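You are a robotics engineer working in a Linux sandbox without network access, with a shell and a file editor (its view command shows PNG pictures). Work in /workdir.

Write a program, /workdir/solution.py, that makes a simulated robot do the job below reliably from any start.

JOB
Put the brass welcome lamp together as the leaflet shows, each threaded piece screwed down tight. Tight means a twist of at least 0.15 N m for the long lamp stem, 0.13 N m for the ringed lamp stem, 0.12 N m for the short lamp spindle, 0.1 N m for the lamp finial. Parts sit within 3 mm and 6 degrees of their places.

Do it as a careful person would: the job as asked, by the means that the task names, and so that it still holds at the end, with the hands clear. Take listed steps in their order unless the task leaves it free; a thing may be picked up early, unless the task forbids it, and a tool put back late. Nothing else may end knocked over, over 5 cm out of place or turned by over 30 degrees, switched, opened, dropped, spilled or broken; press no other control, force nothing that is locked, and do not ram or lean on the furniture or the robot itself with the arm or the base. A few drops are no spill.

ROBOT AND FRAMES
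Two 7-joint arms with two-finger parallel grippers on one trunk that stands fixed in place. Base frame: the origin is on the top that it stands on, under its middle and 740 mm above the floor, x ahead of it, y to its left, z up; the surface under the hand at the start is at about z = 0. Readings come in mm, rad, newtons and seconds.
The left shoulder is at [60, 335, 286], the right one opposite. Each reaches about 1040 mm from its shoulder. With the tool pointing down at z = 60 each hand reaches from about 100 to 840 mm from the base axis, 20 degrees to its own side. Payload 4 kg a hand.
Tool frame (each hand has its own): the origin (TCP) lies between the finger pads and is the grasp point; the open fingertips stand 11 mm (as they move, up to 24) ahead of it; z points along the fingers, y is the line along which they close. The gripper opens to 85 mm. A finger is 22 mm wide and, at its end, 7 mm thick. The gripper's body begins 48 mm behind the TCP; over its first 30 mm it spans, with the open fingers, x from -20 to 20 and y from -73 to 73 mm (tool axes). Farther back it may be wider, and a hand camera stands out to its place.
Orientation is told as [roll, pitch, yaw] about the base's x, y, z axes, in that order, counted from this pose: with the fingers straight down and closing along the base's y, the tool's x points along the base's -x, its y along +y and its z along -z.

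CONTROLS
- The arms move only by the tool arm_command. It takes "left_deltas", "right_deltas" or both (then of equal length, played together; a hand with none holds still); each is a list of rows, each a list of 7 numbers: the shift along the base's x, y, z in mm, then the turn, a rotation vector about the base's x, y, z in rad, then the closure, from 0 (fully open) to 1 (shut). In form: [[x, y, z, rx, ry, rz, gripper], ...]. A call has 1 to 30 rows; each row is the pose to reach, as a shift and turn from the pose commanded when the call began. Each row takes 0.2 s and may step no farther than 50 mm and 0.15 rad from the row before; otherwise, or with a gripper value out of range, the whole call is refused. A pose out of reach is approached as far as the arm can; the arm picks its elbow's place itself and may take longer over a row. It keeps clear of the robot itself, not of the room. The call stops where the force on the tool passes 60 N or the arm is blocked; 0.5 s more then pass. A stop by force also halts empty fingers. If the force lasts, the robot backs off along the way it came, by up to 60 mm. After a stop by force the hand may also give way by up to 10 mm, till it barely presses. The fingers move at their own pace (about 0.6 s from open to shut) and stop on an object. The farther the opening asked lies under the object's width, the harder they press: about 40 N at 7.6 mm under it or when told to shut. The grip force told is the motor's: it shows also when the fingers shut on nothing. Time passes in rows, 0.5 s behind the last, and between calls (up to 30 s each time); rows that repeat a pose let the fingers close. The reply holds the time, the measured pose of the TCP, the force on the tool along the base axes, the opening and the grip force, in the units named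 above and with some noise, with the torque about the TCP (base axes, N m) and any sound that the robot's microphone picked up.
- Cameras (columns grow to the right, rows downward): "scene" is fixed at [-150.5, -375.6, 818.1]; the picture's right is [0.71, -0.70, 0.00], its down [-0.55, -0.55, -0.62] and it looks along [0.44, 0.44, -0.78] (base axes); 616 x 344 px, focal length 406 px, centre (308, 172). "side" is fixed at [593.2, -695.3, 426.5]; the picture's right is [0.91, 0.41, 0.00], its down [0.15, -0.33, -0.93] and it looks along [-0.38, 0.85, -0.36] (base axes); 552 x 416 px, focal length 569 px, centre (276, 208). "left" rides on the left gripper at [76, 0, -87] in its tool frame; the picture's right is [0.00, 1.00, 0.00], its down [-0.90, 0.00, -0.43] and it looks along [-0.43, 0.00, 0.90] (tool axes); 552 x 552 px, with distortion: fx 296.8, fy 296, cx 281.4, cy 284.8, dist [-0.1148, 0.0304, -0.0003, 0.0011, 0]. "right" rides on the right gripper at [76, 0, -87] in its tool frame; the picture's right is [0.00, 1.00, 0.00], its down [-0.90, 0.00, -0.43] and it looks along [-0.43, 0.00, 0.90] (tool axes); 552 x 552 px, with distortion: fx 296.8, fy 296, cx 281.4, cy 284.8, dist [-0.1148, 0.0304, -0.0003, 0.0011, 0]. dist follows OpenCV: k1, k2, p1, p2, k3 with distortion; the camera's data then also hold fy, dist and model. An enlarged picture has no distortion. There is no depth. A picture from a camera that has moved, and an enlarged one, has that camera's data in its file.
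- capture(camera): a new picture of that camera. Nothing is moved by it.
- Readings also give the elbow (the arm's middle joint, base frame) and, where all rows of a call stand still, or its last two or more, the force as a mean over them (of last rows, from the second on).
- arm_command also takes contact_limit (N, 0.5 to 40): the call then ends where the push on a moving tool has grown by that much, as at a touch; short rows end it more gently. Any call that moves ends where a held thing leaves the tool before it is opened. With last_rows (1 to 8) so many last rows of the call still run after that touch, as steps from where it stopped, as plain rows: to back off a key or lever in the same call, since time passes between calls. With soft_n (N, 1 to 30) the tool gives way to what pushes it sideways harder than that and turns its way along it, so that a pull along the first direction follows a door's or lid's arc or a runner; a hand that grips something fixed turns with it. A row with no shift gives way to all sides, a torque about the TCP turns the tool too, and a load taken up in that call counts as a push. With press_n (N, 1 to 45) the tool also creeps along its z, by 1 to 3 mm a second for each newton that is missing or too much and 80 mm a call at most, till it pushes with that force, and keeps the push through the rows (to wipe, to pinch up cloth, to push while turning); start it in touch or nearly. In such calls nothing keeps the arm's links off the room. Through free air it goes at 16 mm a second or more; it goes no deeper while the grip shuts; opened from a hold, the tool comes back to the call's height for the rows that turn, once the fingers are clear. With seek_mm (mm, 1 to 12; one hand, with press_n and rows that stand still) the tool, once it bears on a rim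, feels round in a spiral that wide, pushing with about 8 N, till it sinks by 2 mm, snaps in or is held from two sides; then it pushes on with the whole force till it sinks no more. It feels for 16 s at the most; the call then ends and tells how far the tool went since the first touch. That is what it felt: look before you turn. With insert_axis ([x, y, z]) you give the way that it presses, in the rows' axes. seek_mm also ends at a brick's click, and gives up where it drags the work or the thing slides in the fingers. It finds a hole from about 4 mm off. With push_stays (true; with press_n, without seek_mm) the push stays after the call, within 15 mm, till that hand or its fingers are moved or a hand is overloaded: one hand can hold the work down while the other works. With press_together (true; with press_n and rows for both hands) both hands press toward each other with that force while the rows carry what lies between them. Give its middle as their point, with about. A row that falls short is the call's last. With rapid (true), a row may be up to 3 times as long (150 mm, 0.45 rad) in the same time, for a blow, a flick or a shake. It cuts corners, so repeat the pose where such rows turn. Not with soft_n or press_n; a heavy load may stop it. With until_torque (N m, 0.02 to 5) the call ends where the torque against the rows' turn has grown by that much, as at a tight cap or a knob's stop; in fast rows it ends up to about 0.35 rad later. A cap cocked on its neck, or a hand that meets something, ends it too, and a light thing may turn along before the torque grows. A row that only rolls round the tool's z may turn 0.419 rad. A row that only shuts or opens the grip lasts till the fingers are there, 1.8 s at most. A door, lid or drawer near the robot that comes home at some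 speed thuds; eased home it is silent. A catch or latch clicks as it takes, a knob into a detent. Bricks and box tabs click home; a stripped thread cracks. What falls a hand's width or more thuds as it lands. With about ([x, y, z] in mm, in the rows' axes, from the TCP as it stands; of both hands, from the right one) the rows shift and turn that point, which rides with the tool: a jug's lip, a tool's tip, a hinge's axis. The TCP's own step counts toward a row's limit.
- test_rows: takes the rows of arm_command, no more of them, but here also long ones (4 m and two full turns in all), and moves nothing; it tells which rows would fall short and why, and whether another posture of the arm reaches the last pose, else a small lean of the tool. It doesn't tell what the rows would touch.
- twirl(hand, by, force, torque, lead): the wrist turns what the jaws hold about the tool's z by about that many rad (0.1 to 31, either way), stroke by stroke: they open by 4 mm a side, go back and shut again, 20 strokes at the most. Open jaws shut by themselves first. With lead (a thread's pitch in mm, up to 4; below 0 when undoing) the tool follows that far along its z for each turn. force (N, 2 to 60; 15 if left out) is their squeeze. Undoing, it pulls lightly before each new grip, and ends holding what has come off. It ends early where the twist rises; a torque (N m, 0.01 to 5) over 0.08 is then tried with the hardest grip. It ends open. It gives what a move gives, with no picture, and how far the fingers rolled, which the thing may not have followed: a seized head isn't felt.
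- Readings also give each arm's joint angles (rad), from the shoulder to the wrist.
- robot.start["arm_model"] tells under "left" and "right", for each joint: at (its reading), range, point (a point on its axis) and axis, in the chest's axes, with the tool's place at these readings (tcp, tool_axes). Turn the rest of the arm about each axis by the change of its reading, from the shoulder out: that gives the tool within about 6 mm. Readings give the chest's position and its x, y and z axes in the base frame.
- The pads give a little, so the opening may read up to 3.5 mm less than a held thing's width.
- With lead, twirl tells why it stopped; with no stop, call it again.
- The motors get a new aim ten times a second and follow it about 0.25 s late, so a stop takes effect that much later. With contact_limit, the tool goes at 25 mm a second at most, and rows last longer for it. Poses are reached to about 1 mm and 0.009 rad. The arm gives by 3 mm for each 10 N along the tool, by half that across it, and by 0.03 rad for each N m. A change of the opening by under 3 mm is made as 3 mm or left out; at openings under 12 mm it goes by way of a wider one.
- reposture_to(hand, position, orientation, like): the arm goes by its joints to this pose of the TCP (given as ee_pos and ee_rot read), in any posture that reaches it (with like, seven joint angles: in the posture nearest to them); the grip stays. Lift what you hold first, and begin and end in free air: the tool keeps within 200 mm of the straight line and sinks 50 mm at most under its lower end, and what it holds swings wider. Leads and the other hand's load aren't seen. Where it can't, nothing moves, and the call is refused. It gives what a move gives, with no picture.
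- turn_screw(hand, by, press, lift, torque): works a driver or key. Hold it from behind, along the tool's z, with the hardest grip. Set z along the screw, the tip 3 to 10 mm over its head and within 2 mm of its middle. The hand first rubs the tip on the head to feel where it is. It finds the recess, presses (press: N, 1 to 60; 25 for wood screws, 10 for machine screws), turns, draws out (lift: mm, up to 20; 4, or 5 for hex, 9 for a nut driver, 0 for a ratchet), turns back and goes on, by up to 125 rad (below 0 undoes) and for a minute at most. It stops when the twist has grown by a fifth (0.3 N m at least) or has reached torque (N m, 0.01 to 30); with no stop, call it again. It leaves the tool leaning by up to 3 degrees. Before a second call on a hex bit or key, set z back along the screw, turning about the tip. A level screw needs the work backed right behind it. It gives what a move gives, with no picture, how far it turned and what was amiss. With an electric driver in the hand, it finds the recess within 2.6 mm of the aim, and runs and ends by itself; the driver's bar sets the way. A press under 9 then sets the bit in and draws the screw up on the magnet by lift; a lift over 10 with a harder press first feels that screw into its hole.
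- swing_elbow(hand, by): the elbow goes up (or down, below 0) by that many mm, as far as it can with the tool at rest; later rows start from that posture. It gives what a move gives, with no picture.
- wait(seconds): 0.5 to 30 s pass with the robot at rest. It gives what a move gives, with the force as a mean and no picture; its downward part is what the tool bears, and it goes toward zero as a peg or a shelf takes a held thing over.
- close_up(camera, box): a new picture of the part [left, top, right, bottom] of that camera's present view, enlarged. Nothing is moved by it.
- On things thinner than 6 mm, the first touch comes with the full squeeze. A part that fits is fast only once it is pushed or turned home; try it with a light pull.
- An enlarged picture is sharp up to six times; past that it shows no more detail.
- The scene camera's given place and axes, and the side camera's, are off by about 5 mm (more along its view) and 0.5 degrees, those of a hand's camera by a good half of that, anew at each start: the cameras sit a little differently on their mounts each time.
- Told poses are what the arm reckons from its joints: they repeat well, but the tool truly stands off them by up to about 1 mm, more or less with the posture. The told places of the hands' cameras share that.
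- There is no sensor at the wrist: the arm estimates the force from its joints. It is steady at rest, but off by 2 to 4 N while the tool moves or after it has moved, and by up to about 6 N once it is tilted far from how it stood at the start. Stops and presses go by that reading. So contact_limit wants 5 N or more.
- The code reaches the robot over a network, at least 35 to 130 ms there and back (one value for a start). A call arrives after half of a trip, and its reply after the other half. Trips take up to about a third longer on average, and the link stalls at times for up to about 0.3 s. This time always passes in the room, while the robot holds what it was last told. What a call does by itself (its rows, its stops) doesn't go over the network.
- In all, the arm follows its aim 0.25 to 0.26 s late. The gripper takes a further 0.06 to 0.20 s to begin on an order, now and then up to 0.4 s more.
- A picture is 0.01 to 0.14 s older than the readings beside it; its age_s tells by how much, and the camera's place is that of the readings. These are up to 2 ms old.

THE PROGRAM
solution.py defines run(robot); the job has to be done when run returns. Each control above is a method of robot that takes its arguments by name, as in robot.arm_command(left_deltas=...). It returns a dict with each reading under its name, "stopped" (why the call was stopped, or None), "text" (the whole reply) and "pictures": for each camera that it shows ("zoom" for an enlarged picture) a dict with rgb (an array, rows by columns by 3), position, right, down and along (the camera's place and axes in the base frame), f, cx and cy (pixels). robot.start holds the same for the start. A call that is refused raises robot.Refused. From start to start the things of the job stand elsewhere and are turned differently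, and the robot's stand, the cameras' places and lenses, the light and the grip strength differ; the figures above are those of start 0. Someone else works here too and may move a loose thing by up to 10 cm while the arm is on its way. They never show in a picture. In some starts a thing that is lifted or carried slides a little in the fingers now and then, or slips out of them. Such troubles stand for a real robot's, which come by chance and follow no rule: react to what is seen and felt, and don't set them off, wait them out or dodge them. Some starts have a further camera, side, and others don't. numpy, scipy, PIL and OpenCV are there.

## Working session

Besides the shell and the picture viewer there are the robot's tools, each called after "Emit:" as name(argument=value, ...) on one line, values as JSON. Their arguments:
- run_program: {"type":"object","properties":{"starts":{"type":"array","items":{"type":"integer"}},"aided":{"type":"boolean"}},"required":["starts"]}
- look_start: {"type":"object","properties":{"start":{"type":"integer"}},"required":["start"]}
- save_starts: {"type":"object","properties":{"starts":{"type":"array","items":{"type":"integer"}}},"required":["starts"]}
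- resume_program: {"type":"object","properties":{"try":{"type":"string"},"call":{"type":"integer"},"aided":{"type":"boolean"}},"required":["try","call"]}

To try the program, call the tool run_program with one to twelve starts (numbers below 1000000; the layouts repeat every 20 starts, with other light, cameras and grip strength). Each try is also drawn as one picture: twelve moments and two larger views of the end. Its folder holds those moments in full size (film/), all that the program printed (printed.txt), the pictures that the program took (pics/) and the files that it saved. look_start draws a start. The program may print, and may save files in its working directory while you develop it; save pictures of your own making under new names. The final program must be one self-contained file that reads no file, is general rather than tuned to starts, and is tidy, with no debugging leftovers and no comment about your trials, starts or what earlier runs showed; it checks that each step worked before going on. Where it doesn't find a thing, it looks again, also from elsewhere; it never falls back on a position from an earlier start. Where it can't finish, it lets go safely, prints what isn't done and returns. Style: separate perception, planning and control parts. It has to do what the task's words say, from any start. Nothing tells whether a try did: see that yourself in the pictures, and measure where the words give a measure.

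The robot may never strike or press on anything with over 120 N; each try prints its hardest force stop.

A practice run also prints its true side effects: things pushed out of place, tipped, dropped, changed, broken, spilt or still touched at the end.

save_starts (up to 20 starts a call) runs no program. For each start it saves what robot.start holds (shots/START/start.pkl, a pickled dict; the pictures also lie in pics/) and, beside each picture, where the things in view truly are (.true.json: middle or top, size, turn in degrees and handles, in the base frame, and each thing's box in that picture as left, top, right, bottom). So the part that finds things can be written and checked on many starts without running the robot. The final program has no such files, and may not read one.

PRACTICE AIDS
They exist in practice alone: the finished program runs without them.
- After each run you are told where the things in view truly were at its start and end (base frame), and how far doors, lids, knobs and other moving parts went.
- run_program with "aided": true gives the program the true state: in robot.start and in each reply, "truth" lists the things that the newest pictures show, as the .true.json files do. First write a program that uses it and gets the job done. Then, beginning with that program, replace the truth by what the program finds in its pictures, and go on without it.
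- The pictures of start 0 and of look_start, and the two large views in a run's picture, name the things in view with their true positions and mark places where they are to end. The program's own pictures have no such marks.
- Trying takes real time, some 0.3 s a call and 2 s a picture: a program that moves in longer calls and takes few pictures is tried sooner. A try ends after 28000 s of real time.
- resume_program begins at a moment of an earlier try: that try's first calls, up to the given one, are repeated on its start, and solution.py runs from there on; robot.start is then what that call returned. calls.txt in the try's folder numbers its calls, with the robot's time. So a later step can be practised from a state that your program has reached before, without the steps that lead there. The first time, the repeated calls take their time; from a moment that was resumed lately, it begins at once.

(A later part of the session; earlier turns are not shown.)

```bash
cd /workdir && cat src/c_scene.py
```

```text
# The table is mapped in square cells, each with the height from which the air above it is free.
CELL = 4.0
MAP_CORNER = np.array([-100.0, -700.0])
CELLS = np.stack(np.meshgrid(np.arange(230), np.arange(350), indexing="ij"), -1) * CELL + MAP_CORNER
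UNSEEN_HEIGHT = 280.0


def table_pixels(view):
    """The pixels that have the colour which prevails on the table in front of the robot."""
    red, green, blue = cv2.split(cv2.GaussianBlur(view.rgb, (0, 0), 1.0))
    tints = [tint / (red + green + blue + 6) for tint in (red - blue, green - (red + blue) / 2)]
    middle = CELLS[55:130:2, 60:290:2].reshape(-1, 2)
    pixels = view.camera.project(np.column_stack([middle, np.zeros(len(middle))]))
    pixels = pixels[sample(view.hidden, pixels, outside=1) == 0]
    if len(pixels) < 50:
        return np.zeros(red.shape, bool)
    alike = [np.abs(tint - np.median(sample(tint, pixels))) < slack for tint, slack in zip(tints, (0.04, 0.024))]
    return (cv2.medianBlur((alike[0] & alike[1]).astype(np.uint8), 5) > 0) & (view.hidden == 0)


def free_heights(view, things):
    """For each cell, the lowest height through which the view shows the table or a known thing."""
    free = (table_pixels(view) | (view.without(things).hidden > view.hidden)).astype(np.uint8)
    heights = np.full(CELLS.shape[:2], UNSEEN_HEIGHT)
    for z in np.arange(UNSEEN_HEIGHT - 20, -1, -20):
        points = np.dstack([CELLS, np.full(CELLS.shape[:2], z)])
        local = view.camera.pose.local(points)
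        in_front = np.abs(local[..., :2]).max(-1) < 1.3 * local[..., 2]
        heights[in_front & (sample(free, view.camera.project(points)) > 0)] = z
    return heights


def brass_patches(view):
    """The patches of brass that lie on the table, each with its place."""
    table = table_pixels(view)
    brass = (view.brassiness > BRASS_LEVEL + 0.03) & (view.hidden == 0)
    count, labels, stats, centres = cv2.connectedComponentsWithStats(brass.astype(np.uint8))
    for label in range(1, count):
        place = view.camera.point_at(centres[label], 10)[0]
        if np.isnan(place).any() or stats[label, cv2.CC_STAT_AREA] < 100 * view.camera.pixels_per_mm(place) ** 2:
            continue
        patch = labels == label
        surround = grown(patch, 6) & ~grown(patch, 3) & (view.hidden == 0)
        if table[surround].sum() > 0.4 * surround.sum():
            yield patch, place


def centroid(mask):
    moments = cv2.moments(mask.astype(np.uint8), binaryImage=True)
    return np.array([moments["m10"], moments["m01"]]) / max(moments["m00"], 1)


def covered(view, thing):
    return draw(view.camera, thing.bodies) > view.hidden


def overlap(first, second):
    return np.count_nonzero(first & second) / max(np.count_nonzero(first | second), 1)


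def lay_over(view, patch, thing):
    """The thing shifted to where it covers the patch, and how well it then overlaps with it."""
    level = thing.height / 4
    target, here = view.camera.point_at(centroid(patch), level)[0], thing.bodies[0].waist
    for _ in range(3):
        thing = thing.moved([*(target - here)[:2], 0, 0, 0, 0])
        drawn = covered(view, thing)
        here = view.camera.point_at(centroid(drawn), level)[0]
        if not 0.25 < np.count_nonzero(drawn) / np.count_nonzero(patch) < 4 or np.isnan(here).any():
            return thing, 0.0
    return thing, overlap(drawn, patch)


def spins(thing):
    """The turns about the vertical from which to start a fit: only the bowl's spouts tell one."""
    return (0.0, 0.42, -0.42) if BOWL in thing.pieces and thing.pose.lean < 0.5 else (0.0,)


def play(thing):
    """How far each piece that only slips on may sit off the lamp's axis, in x and in y."""
    return [0.5] * 2 * sum(not piece.lead for piece in thing.pieces[1:])


def with_play(thing, shifts):
    """The thing's bodies, with those that only slip on shifted off its axis."""
    pairs = iter(np.reshape(shifts, (-1, 2)))
    return [Body(body.piece, body.pose.shifted((*next(pairs), 0))) if index and not body.piece.lead else body
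            for index, body in enumerate(thing.bodies)]


def locate(views, thing, doubt, reach=8.0):
    """The thing where the views show it, near where it was thought to be, and the fit.

    doubt tells how far its height and its lean may be off.
    """
    def model(values, view):
        return view.camera, with_play(thing.moved(values), values[6:])

    turning = 0.3 if BOWL in thing.pieces or thing.pose.lean > 0.05 else 1e-3
    spread = [10, 10, doubt[0], doubt[1], doubt[1], turning] + play(thing)
    fits = [fit_outlines(model, views, [0, 0, 0, 0, 0, spin], spread, reach) for spin in spins(thing)]
    fit = max(fits, key=lambda each: each.support)
    return thing.moved(fit.values), fit


def resting_poses(piece):
    """The piece standing, leaning and lying in all directions, each time touching the table."""
    tips = [np.zeros(3)] + [tilt * heading(angle) for tilt in (0.4, 1.0, math.pi / 2, 2.1) for angle in RING_ANGLES[::6]]
    for axes in map(turn, tips):
        yield Thing((piece,), Pose(-(piece_rings(piece) @ axes[2]).min() * UP, axes))


def identify(views, place, pieces):
    """Which of the pieces rests at the place, in whatever pose, by views from several sides; or None."""
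    patches = []
    for view in views:
        near = np.zeros(view.hidden.shape, np.uint8)
        circles = [at_height(place + 65 * heading(angle), z) for angle in RING_ANGLES[::6] for z in (0, 50)]
        fill_hull(near, view.camera.project(circles))
        table_level = np.percentile(view.brassiness[view.hidden == 0], 30)
        patches.append((near > view.hidden) & (view.brassiness > table_level + 0.12))
    clearest = max(range(len(views)), key=lambda i: patches[i].sum() / views[i].camera.pixels_per_mm(place) ** 2)
    if not patches[clearest].any():
        return None

    def match(thing):
        return np.mean([overlap(covered(view, thing), patch) for view, patch in zip(views, patches)])

    found = []
    for piece in pieces:
        laid = [lay_over(views[clearest], patches[clearest], thing) for thing in resting_poses(piece)]
        for guess in sorted((thing for thing, share in laid if share > 0.3), key=match, reverse=True)[:5]:
            thing, fit = locate(views, guess, (5.0, 0.3), 10.0)
            print("DEV identify", piece.name, round(match(guess), 2), round(match(thing), 2), round(fit.support, 2), round(fit.agreement, 2), fit.points, np.round(thing.place, 1), np.round(thing.pose.axes[:, 2], 2))
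            if fit.good and match(thing) > 0.4:
                found.append((fit.agreement + match(thing), thing))
    return max(found, key=lambda entry: entry[0])[1] if found else None


def find_mount(views, mount, thing):
    """A camera's true mount and the thing's place, from views of it from many sides; and the fit."""
    def estimate(values):
        return mount @ nudge(values[:6]), thing.moved([values[6], values[7], 0, 0, 0, values[8]])

    def model(values, view):
        refined, placed = estimate(values)
        return view.camera.at(view.tool @ refined), with_play(placed, values[9:])

    spread = [3, 3, 4, 0.006, 0.006, 0.006, 10, 10, 0.3 if BOWL in thing.pieces else 1e-3] + play(thing)
    fit = fit_outlines(model, views, [], spread, 12.0)
    return *estimate(fit.values), fit


def find_hold(view, held):
    """How the piece sits in the hand (a Body in the tool frame), and the fit.

    One picture hardly tells a shift along the pads from one across them, so the piece is taken to
    have slid straight down unless that leaves its outline unexplained.
    """
    def model(values, _):
        return view.camera, [Body(held.piece, view.tool @ nudge(values) @ held.pose)]

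    def best(spread):
        fits = []
        for slide in (0, 10, 20, 30, 40):
            fits.append(fit_outlines(model, [view], [*(-slide * held.pose.axes[:, 2]), 0, 0, 0], spread, 8.0))
            if fits[-1].good:
                break
        return max(fits, key=lambda each: each.agreement)

    straight, askew = best((0.2, 0.4, 5, 0.003, 0.004, 0.1)), best((2, 0.4, 5, 0.005, 0.15, 0.1))
    print("DEV hold", np.round(straight.values, 3), round(straight.agreement, 2), np.round(askew.values, 3), round(askew.agreement, 2))
    fit = straight if straight.good and straight.agreement > askew.agreement - 0.2 else askew
    return Body(held.piece, nudge(fit.values) @ held.pose), fit


def find_seating(view, lamp):
    """The lamp as the view shows it, how far its top piece stands above its seat and leans, and the fit."""
    def model(values, _):
        *below, top = with_play(lamp.moved(values), values[9:])
        pose = Pose(top.origin + values[6] * UP, turn((values[7], values[8], 0)) @ top.pose.axes)
        return view.camera, below + [Body(top.piece, pose)]

    spread = [4, 4, 0.3, 0.002, 0.002, 0.3 if BOWL in lamp.pieces else 1e-3, 4, 0.02, 0.02] + play(lamp)
    fits = []
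    for rise in np.arange(0, 40, 8):
        fits += [fit_outlines(model, [view], [0, 0, 0, 0, 0, spin, rise], spread, 8.0, only=len(lamp.pieces) - 1)
                 for spin in spins(lamp)]
        if any(each.good for each in fits):
            break
    fit = max(fits, key=lambda each: (each.good, each.matched))
    return lamp.moved(fit.values).standing(), fit.values[6], math.hypot(*fit.values[7:9]), fit
```

```bash
cd /workdir && cat src/d_plan.py src/f_arm.py
```

```text
# --------------------------------------------------------------------------------------------------
# Planning
# --------------------------------------------------------------------------------------------------

SIDES = {"left": 1, "right": -1}
TOOL_DOWN = np.diag([-1.0, 1.0, -1.0])
UPPER_ARM, FOREARM, WRIST_TO_TOOL = 420.8, 314.3, 309.6
FULL_OPENING = 85.0
TOP_HEIGHT = 350.0          # of the grasp point: the hand and its load pass over anything there
HEADROOM = 22.0             # between the hand with its load and what it passes over


def shoulder(side):
    return np.array([60.0, 330.0 * SIDES[side], 286.0])


def bearing(side, point):
    """The direction in which the point lies from that side's shoulder."""
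    return math.atan2(point[1] - shoulder(side)[1], point[0] - shoulder(side)[0])


def tool_pose(side, position, roll=math.pi, tilt=0.0):
    """The hand pointing down at a position, tilted about the line along which it closes.

    Roll counts from the arm's direction: at pi the camera faces away from the shoulder and the
    wrist is in the middle of its range.
    """
    yaw = bearing(side, position) + roll
    return Pose(np.array(position, float), turn(yaw * UP) @ turn((0, tilt, 0)) @ TOOL_DOWN)


def lean_of(axis):
    """The rotation vector that tips the vertical into the given direction."""
    hinge = np.cross(UP, axis) + (1e-9, 0, 0)
    return hinge * math.atan2(np.linalg.norm(hinge), axis[2]) / np.linalg.norm(hinge)


def roll_and_lean(side, pose):
    lean = lean_of(-pose.axes[:, 2])
    level = turn(-lean) @ pose.axes @ TOOL_DOWN
    return (math.atan2(level[1, 0], level[0, 0]) - bearing(side, pose.origin)) % (2 * math.pi), lean


def upright_joints(side, pose):
    """The joint angles for a hand that points down with the elbow straight above the arm."""
    out, up = gap(pose.origin, shoulder(side)), pose.origin[2] + WRIST_TO_TOOL - shoulder(side)[2]
    elbow = math.acos((out ** 2 + up ** 2 - UPPER_ARM ** 2 - FOREARM ** 2) / (2 * UPPER_ARM * FOREARM))
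    pitch = math.atan2(out, up) - math.atan2(FOREARM * math.sin(elbow), UPPER_ARM + FOREARM * math.cos(elbow))
    sign, roll = SIDES[side], roll_and_lean(side, pose)[0]
    return [-sign * bearing(side, pose.origin), pitch, 0.0, elbow, 0.0, math.pi - pitch - elbow, sign * (math.pi - roll)]


def reach_margin(side, pose):
    """By how much the pose lies within what the arm reaches with ease; below 0 it doesn't."""
    wrist = pose.apply((0, 0, -WRIST_TO_TOOL))
    stretch = np.linalg.norm(wrist - shoulder(side))
    across = -SIDES[side] * min(pose.origin[1], wrist[1], key=lambda y: SIDES[side] * y)
    return min(stretch - 256, 715 - stretch, gap(wrist, shoulder(side)) - 150, 260 - across)


def sweep(side, start, end, start_roll=None):
    """Close-set poses from start to end, on a curve round the shoulder, within the wrist's range."""
    (roll, lean), (end_roll, end_lean) = roll_and_lean(side, start), roll_and_lean(side, end)
    firsts, lasts = (np.array([gap(pose.origin, shoulder(side)), bearing(side, pose.origin), pose.origin[2], r, *tip])
                     for pose, r, tip in ((start, roll if start_roll is None else start_roll, lean),
                                          (end, end_roll, end_lean)))
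    count = 2 + int(gap(start.origin, end.origin) / 15 + abs(lasts[3] - firsts[3]) / 0.15)
    poses = []
    for radius, direction, z, roll, *lean in np.linspace(firsts, lasts, count):
        position = at_height(shoulder(side) + radius * heading(direction), z)
        poses.append(Pose(position, turn(lean) @ tool_pose(side, position, roll).axes))
    return poses


def turn_between(first, second):
    return Rotation.from_matrix(second.axes @ first.axes.T).as_rotvec()


def paced(poses, step):
    """The rows for a way through the poses that sets off and arrives gently."""
    pairs = list(zip(poses, poses[1:]))
    efforts = np.cumsum([0] + [max(np.linalg.norm(b.origin - a.origin) / step,
                                   np.linalg.norm(turn_between(a, b)) / 0.14, 1e-6) for a, b in pairs])
    if efforts[-1] < 1e-3:
        return []
    times = np.linspace(0, 1, math.ceil(4 / 3 * efforts[-1]) + 1)[1:]
    shares = (2 * np.minimum(times, 0.25) ** 2 + np.clip(times - 0.25, 0, 0.5)
              + 0.125 - 2 * np.minimum(1 - times, 0.25) ** 2) * 4 / 3
    rows = []
    for index in np.interp(shares * efforts[-1], efforts, np.arange(len(poses))):
        whole = min(int(index), len(pairs) - 1)
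        (a, b), part = pairs[whole], index - whole
        rows.append(Pose(a.origin + part * (b.origin - a.origin), turn(part * turn_between(a, b)) @ a.axes))
    return rows


def hand_points(opening, held=None):
    """Points in the tool frame all over the outside of the hand, the wrist and what it holds."""
    camera_parts = ((66, 97, -14, 14, -118, -80), (35, 78, -45, 45, -165, -138), (-55, -25, -18, 18, -120, -82))
    points = [(x, y, z) for x0, x1, y0, y1, z0, z1 in hand_boxes(opening) + camera_parts
              for x in np.linspace(x0, x1, 3) for y in np.linspace(y0, y1, int((y1 - y0) / 15) + 2) for z in (z0, z1)]
    points += [radius * heading(angle) + z * UP for angle in RING_ANGLES[::8]
               for radius, z in ((38, -78), (38, -145), (37, -200), (55, -250), (55, -310))]
    if held:
        points += list(held.rings()[:, ::6].reshape(-1, 3))
    return np.array(points, float)


class Room:
    """The free space over the table, with the given things standing in it."""

    LAYER = 10.0

    def __init__(self, heights, things):
        heights = heights.astype(np.float32)
        circle = np.array([heading(angle) for angle in RING_ANGLES])
        blocks = [rings[lower:lower + 2].reshape(-1, 3) for thing in things
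                  for rings in map(Body.rings, thing.bodies) for lower in range(len(rings) - 1)]
        blocks += [at_height(shoulder(side), 345) + 50 * circle for side in SIDES] + [1000 * UP + 35 * circle]
        known = np.zeros_like(heights)
        for block in sorted(blocks, key=lambda block: block[:, 2].max()):
            fill_hull(known, ((block[:, :2] - MAP_CORNER) / CELL)[:, ::-1], block[:, 2].max())
        heights = np.maximum(heights, known)
        self.distances = np.stack([cv2.distanceTransform((heights <= z).astype(np.uint8), cv2.DIST_L2, 5)
                                   for z in np.arange(0, 360, self.LAYER)])

    def clearance(self, points):
        """How far the points (along the last axis but one) stay from all that reaches up to them."""
        layers = np.clip((points[..., 2] - 4) // self.LAYER, 0, len(self.distances) - 1).astype(int)
        cells = np.round((points[..., :2] - MAP_CORNER) / CELL).astype(int)
        cells = np.clip(cells, 0, np.array(self.distances.shape[1:]) - 1)
        return self.distances[layers, cells[..., 0], cells[..., 1]].min(-1) * CELL - CELL / 2

    def route(self, side, start, goal, points, start_roll):
        """Three legs from start to goal: up, across like a string drawn over what is between, down."""
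        poses = sweep(side, start, goal, start_roll)
        lifts = np.arange(0, TOP_HEIGHT + 1, 10.0)
        needed = []
        for pose in poses:
            tried = Pose(at_height(pose.origin, -HEADROOM), pose.axes).apply(points) + lifts[:, None, None] * UP
            room = self.clearance(tried)
            clear = (room >= min(20, room[-1])) & (tried[..., 2].min(1) > 0)
            needed.append(max(lifts[np.argmax(clear)], pose.origin[2]))
        needed = maximum_filter(np.array(needed), 3, mode="nearest")
        taut = needed.copy()
        for first in range(len(poses)):
            for last in range(first + 2, len(poses)):
                chord = np.linspace(needed[first], needed[last], last - first + 1)
                taut[first:last + 1] = np.maximum(taut[first:last + 1], chord)
        across = [Pose(at_height(pose.origin, z), pose.axes) for pose, z in zip(poses, taut)]
        return [start, across[0]], across, [across[-1], goal]


ROLLS = math.pi + np.arange(-9, 10) * math.pi / 12
TILTS = (0.0, 0.17, -0.17, 0.3, -0.3, 0.45, -0.45, 0.6, -0.6, 0.75, -0.75, 0.9, -0.9)
FINGER_PLAY = 18.0          # how much wider than a piece the fingers open round it
PAD_MIDDLE = 12.0           # ahead of the grasp point
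TIP_GAP = 1.7               # between the fingertips and what a piece stands on


@dataclass(frozen=True)
class Grasp:
    """A way to take a piece: the hand's axes, which are tilted against the piece's own axis."""
    side: str
    axes: np.ndarray
    tilt: float

    def pose(self, body):
        """The tool's pose with the pads at the piece's waist, or as near as the fingertips allow."""
        pose = Pose(body.waist - PAD_MIDDLE * self.axes[:, 2], self.axes)
        width = body.piece.grip_width
        tips = [(x, side * y, fingertip_reach(width)) for x in (-11, 11) for side in (-1, 1)
                for y in (width / 2, (width + FINGER_PLAY) / 2 + 7)]
        too_deep = max(TIP_GAP, body.piece.waist - 11.5) - body.pose.local(pose.apply(tips))[:, 2].min()
        pose = pose.shifted(max(too_deep, 0) * body.pose.axes[:, 2])
        return pose.shifted(max(TIP_GAP - pose.apply(tips)[:, 2].min(), 0) * UP)

    def viewpoint(self, body):
        """Where the hand stops short of the piece to look at it."""
        pose = self.pose(body)
        back = max(42 - pose.local(body.rings())[..., 2].min(), 45)
        return pose.shifted(-back * self.axes[:, 2])


def ranked_grasps(room, side, body, tilts=(0.0,), least=4.0):
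    """The grasps in reach that leave the hand that much room, the most comfortable first."""
    points = hand_points(body.piece.grip_width + FINGER_PLAY)
    tipped = lean_of(body.pose.axes[:, 2])
    level_roll = math.atan2(-tipped[0], tipped[1]) - bearing(side, body.waist)
    ranked = []
    for tilt, roll in product(tilts, level_roll + RING_ANGLES[::5]):
        grasp = Grasp(side, turn(tipped) @ tool_pose(side, body.waist, roll, tilt).axes, tilt)
        if grasp.axes[2, 2] > -math.cos(1.0):
            continue
        pose, viewpoint = grasp.pose(body), grasp.viewpoint(body)
        across, _, ahead = pose.local(body.waist)
        on_pads = abs(across) < 8.5 and ahead < fingertip_reach(body.piece.grip_width) - 2.5
        off_table = pose.apply(points[points[:, 2] < -40])[:, 2].min() > 8
        strain = abs(roll_and_lean(side, pose)[0] - math.pi)
        if on_pads and off_table and strain < 2.4 and min(reach_margin(side, pose), reach_margin(side, viewpoint)) > 0:
            clearance = min(room.clearance(each.apply(points)) for each in (pose, viewpoint))
            if clearance >= least:
                awkwardness = 4 * strain + 30 * (tilt ** 2 + pose.lean ** 2) + 40 * abs(grasp.axes[2, 1])
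                ranked.append((min(clearance, 22) - awkwardness, grasp))
    return [grasp for _, grasp in sorted(ranked, key=lambda entry: -entry[0])]


def building_room(room, side, place):
    """How much room the hand has to put the lamp together at the place; below 0 it can't."""
    def grip(piece):
        return at_height(place, seat_height(piece) + piece.waist + PAD_MIDDLE)

    points = hand_points(50)
    reach = min(reach_margin(side, tool_pose(side, position)) for position in (grip(DISH), grip(FINIAL) + 45 * UP))
    return min(reach, min(room.clearance(tool_pose(side, grip(LONG_STEM), roll).apply(points))
                          for roll in RING_ANGLES[::10]) - 5)


def places_near(point):
    """Places on the table in front of the robot, the nearest to the point first."""
    places = np.array([(x, y, 0.0) for x in np.arange(160, 561, 20) for y in np.arange(-420, 421, 20)])
    return places[np.argsort(np.linalg.norm(places - at_height(point, 0), axis=1))]


def viewpoints(room, side, place, offsets, rolls, points):
    """Level poses, where there is room, that have the place at one of the offsets in the tool frame."""
    for offset, roll in product(offsets, rolls):
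        axes = tool_pose(side, place, roll).axes
        pose = Pose(at_height(place, 0) - axes @ offset, axes)
        in_range = abs(roll_and_lean(side, pose)[0] - math.pi) < 2.5
        if in_range and reach_margin(side, pose) > 0 and room.clearance(pose.apply(points) - 8 * UP) > 10:
            yield pose


def orbit(room, side, place, offsets):
    """Viewpoints on three sides of a place, for each of the offsets; higher up where there is no room."""
    points = hand_points(FULL_OPENING)
    return [pose for roll, offset in product((math.pi - 1.8, math.pi, math.pi + 1.8), offsets)
            for pose in islice(viewpoints(room, side, place, [offset + lift * UP for lift in (0, 60, 120, 180)],
                                          roll + np.array([0, 0.3, -0.3]), points), 1)]


def carrying_pose(side, held, place, roll):
    """The tool's pose that puts the held piece upright with its bottom at the place."""
    level = tool_pose(side, place, roll).axes
    axes = turn(-lean_of(level @ held.pose.axes[:, 2])) @ level
    return Pose(np.array(place, float) - axes @ held.origin, axes)


# --------------------------------------------------------------------------------------------------
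# Control: one arm
# --------------------------------------------------------------------------------------------------

EMPTY_OPENING = 2.0         # the fingers have shut on nothing


class Arm:
    """One arm with its gripper and its camera."""

    def __init__(self, robot, side):
        self.robot, self.side = robot, side
        self.calibrated = False
        self.closure = 0.0
        self.held = None                # a Body in the tool frame
        self.reading = robot.start
        self.aim, self.aim_readings = self.pose, 1
        self.camera = Camera.of(robot.start["pictures"][side])
        self.mount = self.pose.inverse() @ self.camera.pose

    def read(self, name):
        return self.reading[f"{self.side}_{name}"]

    @property
    def pose(self):
        axes = Rotation.from_euler("xyz", self.read("ee_rot")).as_matrix() @ TOOL_DOWN
        return Pose(np.array(self.read("ee_pos"), float), axes)

    @property
    def opening(self):
        return float(self.read("grip_width"))

    @property
    def roll(self):
        """The hand's roll, in the turn that the wrist joint is really in."""
        by_joint = math.pi - SIDES[self.side] * self.read("joint angles")[6]
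        return by_joint + wrap(roll_and_lean(self.side, self.aim)[0] - by_joint)

    @property
    def elbow_astray(self):
        return abs(self.read("joint angles")[2]) > 0.6

    @property
    def load(self):
        return Body(self.held.piece, self.pose @ self.held.pose) if self.held else None

    @property
    def doubt(self):
        """How far the height and the lean of a standing thing may seem off in this arm's pictures."""
        return (0.5, 0.002) if self.calibrated else (4.0, 0.012)

    def _note(self, reply, aim=None):
        """Takes a reply's readings. The aim is known as the running mean of the poses reached."""
        self.reading = reply
        if aim is None or np.linalg.norm(self.pose.origin - aim.origin) > 4:
            self.aim, self.aim_readings = self.pose, 1
            return reply
        self.aim_readings = min(self.aim_readings + 1, 8)
        self.aim = Pose(aim.origin + (self.pose.origin - aim.origin) / self.aim_readings,
                        turn(turn_between(aim, self.pose) / self.aim_readings) @ aim.axes)
        return reply

    def _rows(self, poses):
        return [[*(pose.origin - self.aim.origin).tolist(), *turn_between(self.aim, pose).tolist(), self.closure]
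                for pose in poses]

    def _command(self, poses, **options):
        """Plays the poses in one call, and tells why it stopped early, if it did."""
        reply = self.robot.arm_command(**{f"{self.side}_deltas": self._rows(poses)}, **options)
        stopped = reply["stopped"] or ("out of reach" if "out of reach" in reply["text"] else None)
        self._note(reply, None if stopped else poses[-1])
        if self.held and (self.opening < EMPTY_OPENING or "left the tool" in (stopped or "")):
            load, self.held = self.load, None
            raise Drop(load)
        return stopped

    def _paced(self, legs):
        return [row for leg in legs for row in paced(leg, 30.0 if self.held else 45.0)] + [legs[-1][-1]]

    def follow(self, *legs):
        """Runs through each leg's poses, slowing down between the legs."""
        rows = self._paced(legs)
        while rows:
            turned = np.cumsum([np.linalg.norm(turn_between(a, b)) for a, b in zip([self.aim] + rows, rows[:30])])
            count = int(np.searchsorted(turned, 3.0))
            stopped = self._command(rows[:count])
            if stopped:
                raise Trouble(f"the {self.side} arm stopped on its way: {stopped}")
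            rows = rows[count:]

    def move(self, goal):
        self.follow([self.aim, goal])

    def can_follow(self, *legs):
        rows = self._paced(legs)
        chosen = rows[::-math.ceil(len(rows) / 28)][::-1]
        return "fall short" not in self.robot.test_rows(**{f"{self.side}_deltas": self._rows(chosen)})["text"]

    def settle(self, goal, slack=0.25):
        """Brings the tool to the goal's x and y more closely than a plain move does."""
        self.move(goal)
        for _ in range(4):
            error = at_height(self.pose.origin - goal.origin, 0)
            if np.linalg.norm(error) < slack:
                break
            self.move(self.aim.shifted(-0.6 * error))

    def feel_to(self, goal, limit, step=4.0):
        """Goes straight to the goal unless it touches something first. Tells whether it touched."""
        while True:
            start = self.aim.origin
            count = max(1, math.ceil(np.linalg.norm(goal.origin - start) / step))
            poses = [Pose(start + (goal.origin - start) * (k + 1) / count, goal.axes) for k in range(min(count, 30))]
            if self._command(poses, contact_limit=limit):
                return True
            if count <= 30:
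                return False

    def set_opening(self, opening):
        self.closure = float(np.clip(1 - opening / FULL_OPENING, 0, 1))
        self._command([self.aim] * 2)

    def grip(self, body):
        """Shuts the fingers on the body. Tells whether they have met something as wide as it is."""
        self.set_opening(0)
        if abs(self.opening - body.piece.grip_width + 0.8) < 3:
            pose = self.pose.inverse() @ body.pose
            self.held = Body(body.piece, pose.shifted((0, -self.pose.local(body.waist)[1], 0)))
        return self.held is not None

    def lower_load(self, lowest, expected, limit):
        """Lowers the load until it is borne, pushing once more if that is above the expected height."""
        for _ in range(2):
            borne = self.feel_to(self.aim.shifted((lowest - self.load.origin[2]) * UP), limit, 2.0)
            if self.load.origin[2] < expected:
                break
        return borne

    def release(self, piece):
        """Opens the fingers round the piece."""
        self.held = None
        self.set_opening(piece.grip_width + FINGER_PLAY)

    def let_go(self):
        """Releases the load and draws the hand back from it."""
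        if self.held:
            back = 42 - self.held.rings()[..., 2].min()
            self.release(self.held.piece)
            self.move(self.aim.shifted(-back * self.aim.axes[:, 2]))

    def stand_upright(self, pose):
        """Goes to the pose by the joints, with the elbow straight above the arm."""
        orientation = Rotation.from_matrix(pose.axes @ TOOL_DOWN).as_euler("xyz")
        self._note(self.robot.reposture_to(hand=self.side, position=pose.origin.tolist(),
                                           orientation=orientation.tolist(), like=upright_joints(self.side, pose)))

    def twirl(self, angle, lead, torque):
        """Screws what is between the fingers down, or up. Tells how far they rolled and why they stopped."""
        self.held = None
        reply = self._note(self.robot.twirl(hand=self.side, by=angle, force=15 if angle > 0 else 40,
                                            torque=torque, lead=math.copysign(lead, angle)))
        self.closure = float(np.clip(1 - self.opening / FULL_OPENING, 0, 1))
        return abs(reply["fingers rolled"]), reply["stopped"] or ""

    def look(self):
        picture = self.robot.capture(camera=self.side)["pictures"][self.side]
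        return View(picture, self.pose, self.opening, self.mount, self.load)

    def look_closely(self, bodies, margin=8.0, past_load=True):
        """An enlarged picture of where the bodies are thought to be."""
        camera = self.camera.at(self.pose @ self.mount)
        pixels = np.vstack([camera.project(body.rings()).reshape(-1, 2) for body in bodies])
        low, high = np.clip(pixels.min(0), 0, PICTURE_SIZE), np.clip(pixels.max(0), 0, PICTURE_SIZE)
        half = int(np.clip((high - low).max() / 2 + margin * camera.pixels_per_mm(bodies[-1].origin), 46, 276))
        column, row = np.clip((low + high) / 2, half, PICTURE_SIZE - half).astype(int).tolist()
        reply = self.robot.close_up(camera=self.side, box=[column - half, row - half, column + half, row + half])
        return View(reply["pictures"]["zoom"], self.pose, self.opening, self.mount, self.load if past_load else None)
```

```bash
cd /workdir && cat src/g_bench.py
```

```text
# --------------------------------------------------------------------------------------------------
# Control: getting about and looking
# --------------------------------------------------------------------------------------------------

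PARKING = (290.0, 400.0, 400.0)     # for the left hand; the right one's is its mirror image
SURVEY = ((180, 160), (300, 330), (430, 200), (530, 60))
FURTHER_SURVEY = ((300, 40), (200, -40), (420, -20), (480, 360), (230, 450), (300, 180))


def mirrored(side, point):
    return np.array([point[0], SIDES[side] * point[1], point[2]], float)


class Bench:
    """The two arms, what is known of the table, and the ways to find out more."""

    def __init__(self, robot):
        self.arms = {side: Arm(robot, side) for side in SIDES}
        self.active = None
        self.heights = np.full(CELLS.shape[:2], UNSEEN_HEIGHT)
        self.things = {}                # as last seen, by their lowest piece
        self.missing = set(PIECES)      # those that have yet to be found, or found again

    @property
    def lamp(self):
        return self.things[FOOT]

    @property
    def known(self):
        return [thing for key, thing in self.things.items() if key not in self.missing]

    @property
    def laden(self):
        return bool(self.active and self.active.held)

    def room(self, *without):
        return Room(self.heights, [thing for key, thing in self.things.items() if key not in without])

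    def found(self, thing):
        self.things[thing.pieces[0]] = thing
        self.missing.discard(thing.pieces[0])

    def lose(self, key, why):
        self.missing.add(key)
        return Trouble(f"the {key.name} {why}")

    def get_ready(self):
        for arm in self.arms.values():
            arm.move(arm.aim.shifted(max(380 - arm.aim.origin[2], 0) * UP))
        for side in sorted(SIDES, key=lambda side: -SIDES[side] * self.arms[side].aim.origin[1]):
            self.arms[side].stand_upright(tool_pose(side, mirrored(side, PARKING)))

    def route(self, arm, goal, room):
        return room.route(arm.side, arm.aim, goal, hand_points(arm.opening, arm.held), arm.roll)

    def travel(self, arm, goals):
        """Goes to the first of the goals that the arm can get to, and tells its index (or None)."""
        room = self.room()
        for index, goal in enumerate(goals):
            legs = self.route(arm, goal, room)
            if arm.can_follow(*legs):
                arm.follow(*legs)
                return index
        return None

    def park(self):
        """Takes the working arm out of the way and sets its elbow straight."""
        if self.active:
            arm = self.active
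            parking = tool_pose(arm.side, mirrored(arm.side, PARKING))
            if self.travel(arm, [parking]) is None:
                arm.move(arm.aim.shifted(max(TOP_HEIGHT - arm.aim.origin[2], 0) * UP))
            arm.stand_upright(parking)
            self.active = None

    def use(self, side):
        """The arm of that side, with the other one out of its way."""
        if self.active is not self.arms[side]:
            self.park()
            self.active = self.arms[side]
        return self.active

    def spot(self, arm, key, reach=8.0):
        """Measures anew where a thing rests that is in view of the arm's camera."""
        expected = self.things[key]
        view = arm.look_closely(expected.bodies, reach + 4)
        thing, fit = locate([view], expected, arm.doubt, reach)
        if not fit.good:
            raise self.lose(key, "is not where it was")
        self.found(thing.standing() if expected.upright else thing)
        return view

    def calibrate(self, side):
        """Finds how a hand's camera truly sits, by looking at one thing from all sides."""
        arm, room = self.use(side), self.room()

        def stations(thing):
            low = max(thing.height + 50, 115)
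            return orbit(room, side, thing.place, np.array([(76, 0, low), (-10, 0, low), (20, 0, min(low + 130, 380))]))

        def merit(thing):
            comfort = min(reach_margin(side, tool_pose(side, thing.place + 115 * UP)), gap(thing.place, (0, 0)) - 130, 90)
            return len(stations(thing)) + comfort / 30 + 1.5 * (thing.pieces == (FOOT,)) + thing.pieces[0].radius / 50

        arm.set_opening(FULL_OPENING)
        for target in sorted((thing for thing in self.known if thing.upright), key=merit, reverse=True):
            key, views = target.pieces[0], []
            for pose in stations(target):
                if self.travel(arm, [pose]) is not None:
                    views.append(self.spot(arm, key, 14.0))
            if len(views) >= 7:
                mount, thing, fit = find_mount(views, arm.mount, self.things[key])
                if fit.support > 0.5:
                    arm.mount, arm.calibrated = mount, True
                    return self.found(thing)
        raise Trouble(f"the {side} camera could not be calibrated")

    def ready_arm(self, side):
        if not self.arms[side].calibrated:
            self.calibrate(side)
        return self.use(side)

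    def recognise(self, arm, guesses):
        """Takes a closer look, and notes the one of the guessed things that is clearly there."""
        close = arm.look_closely([body for thing in guesses for body in thing.bodies], 12.0)
        (thing, fit), *others = sorted((locate([close], guess, arm.doubt) for guess in guesses),
                                       key=lambda entry: -entry[1].support)
        clear = fit.good and fit.support > 0.6 and all(other.support < fit.support - 0.15 for _, other in others)
        if clear:
            self.found(thing.standing())
        return clear

    def look_around(self, arm):
        """Looks for standing things. Tells the wide view, and the places of brass that is none of them."""
        wide = arm.look()
        for thing in [thing for key, thing in self.things.items() if key in self.missing and thing.upright]:
            shown = covered(wide, thing)
            if np.count_nonzero(shown & (wide.brassiness > BRASS_LEVEL)) > 0.6 * np.count_nonzero(shown):
                self.recognise(arm, [thing])
        candidates = [self.things.get(key, Thing((key,))).standing() for key in PIECES
                      if key in self.things or key in self.missing]
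        rest, strays = wide.without(self.known), []
        for patch, place in brass_patches(rest):
            laid = sorted((lay_over(rest, patch, thing) for thing in candidates), key=lambda entry: -entry[1])
            guesses = [thing for thing, share in laid if share > max(0.55, laid[0][1] - 0.2)]
            if not (guesses and self.recognise(arm, guesses)):
                strays.append(place)
        return wide, strays

    def study(self, place):
        """Looks from several sides at brass that doesn't stand like a piece, to see if one has fallen there."""
        room = self.room()
        plans = {side: orbit(room, side, place, np.array([(76, 0, 130), (10, 0, 130)])) for side in SIDES}
        side = max(SIDES, key=lambda side: len(plans[side]) + 2.5 * (self.arms[side] is self.active))
        if len(plans[side]) < 2:
            return
        arm, views = self.ready_arm(side), []
        arm.set_opening(FULL_OPENING)
        for pose in plans[side]:
            if self.travel(arm, [pose]) is not None:
                views.append(arm.look_closely([Body(FOOT, Pose(at_height(place, 0)))], 12.0).without(self.known))
        pieces = [key for key in self.missing if len(self.things.get(key, Thing((key,))).pieces) == 1]
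        thing = identify(views, place, pieces) if len(views) > 1 else None
        if thing:
            thing = thing.readings()[0]
            self.found(thing.standing() if thing.upright else thing)

    def lookouts(self, whole_table):
        """The hands and their places for a search: over where things were lost, then all over."""
        sides = sorted(SIDES, key=lambda side: self.arms[side] is not self.active)[:1 if self.laden else 2]
        lost = [thing.place for key, thing in self.things.items() if key in self.missing]
        near = [(side, at_height(place - back * heading(bearing(side, place)), 320))
                for side, place, back in product(sides, [] if whole_table else lost[:3], (30, -50))]
        far = [(side, mirrored(side, (x, y, TOP_HEIGHT)))
               for spots, order in ((SURVEY, sides), (FURTHER_SURVEY, sides[::-1])) for side in order for x, y in spots]
        poses = [(side, tool_pose(side, position, math.pi - bearing(side, position))) for side, position in near + far]
        return [(side, pose) for side, pose in poses if reach_margin(side, pose) > 0]

    def search(self, whole_table=False):
        """Looks from above until all missing things are found, and maps the table on the way."""
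        least = 2 * len(SURVEY) if whole_table else 0
        views, studied = [], []
        for side, pose in self.lookouts(whole_table):
            if not self.missing and len(views) >= least:
                break
            if self.travel(self.use(side), [pose]) is None:
                continue
            wide, strays = self.look_around(self.active)
            views.append(wide)
            if len(views) >= least:
                self.heights = np.minimum.reduce([self.heights] + [free_heights(view, self.known) for view in views[-max(least, 1):]])
                bare = Room(self.heights, [])
                for place in strays:
                    new = bare.clearance(at_height(place, 0)[None]) > 4 and all(gap(place, old) > 25 for old in studied)
                    if self.missing and new and not self.laden:
                        studied.append(place)
                        self.study(place)
```

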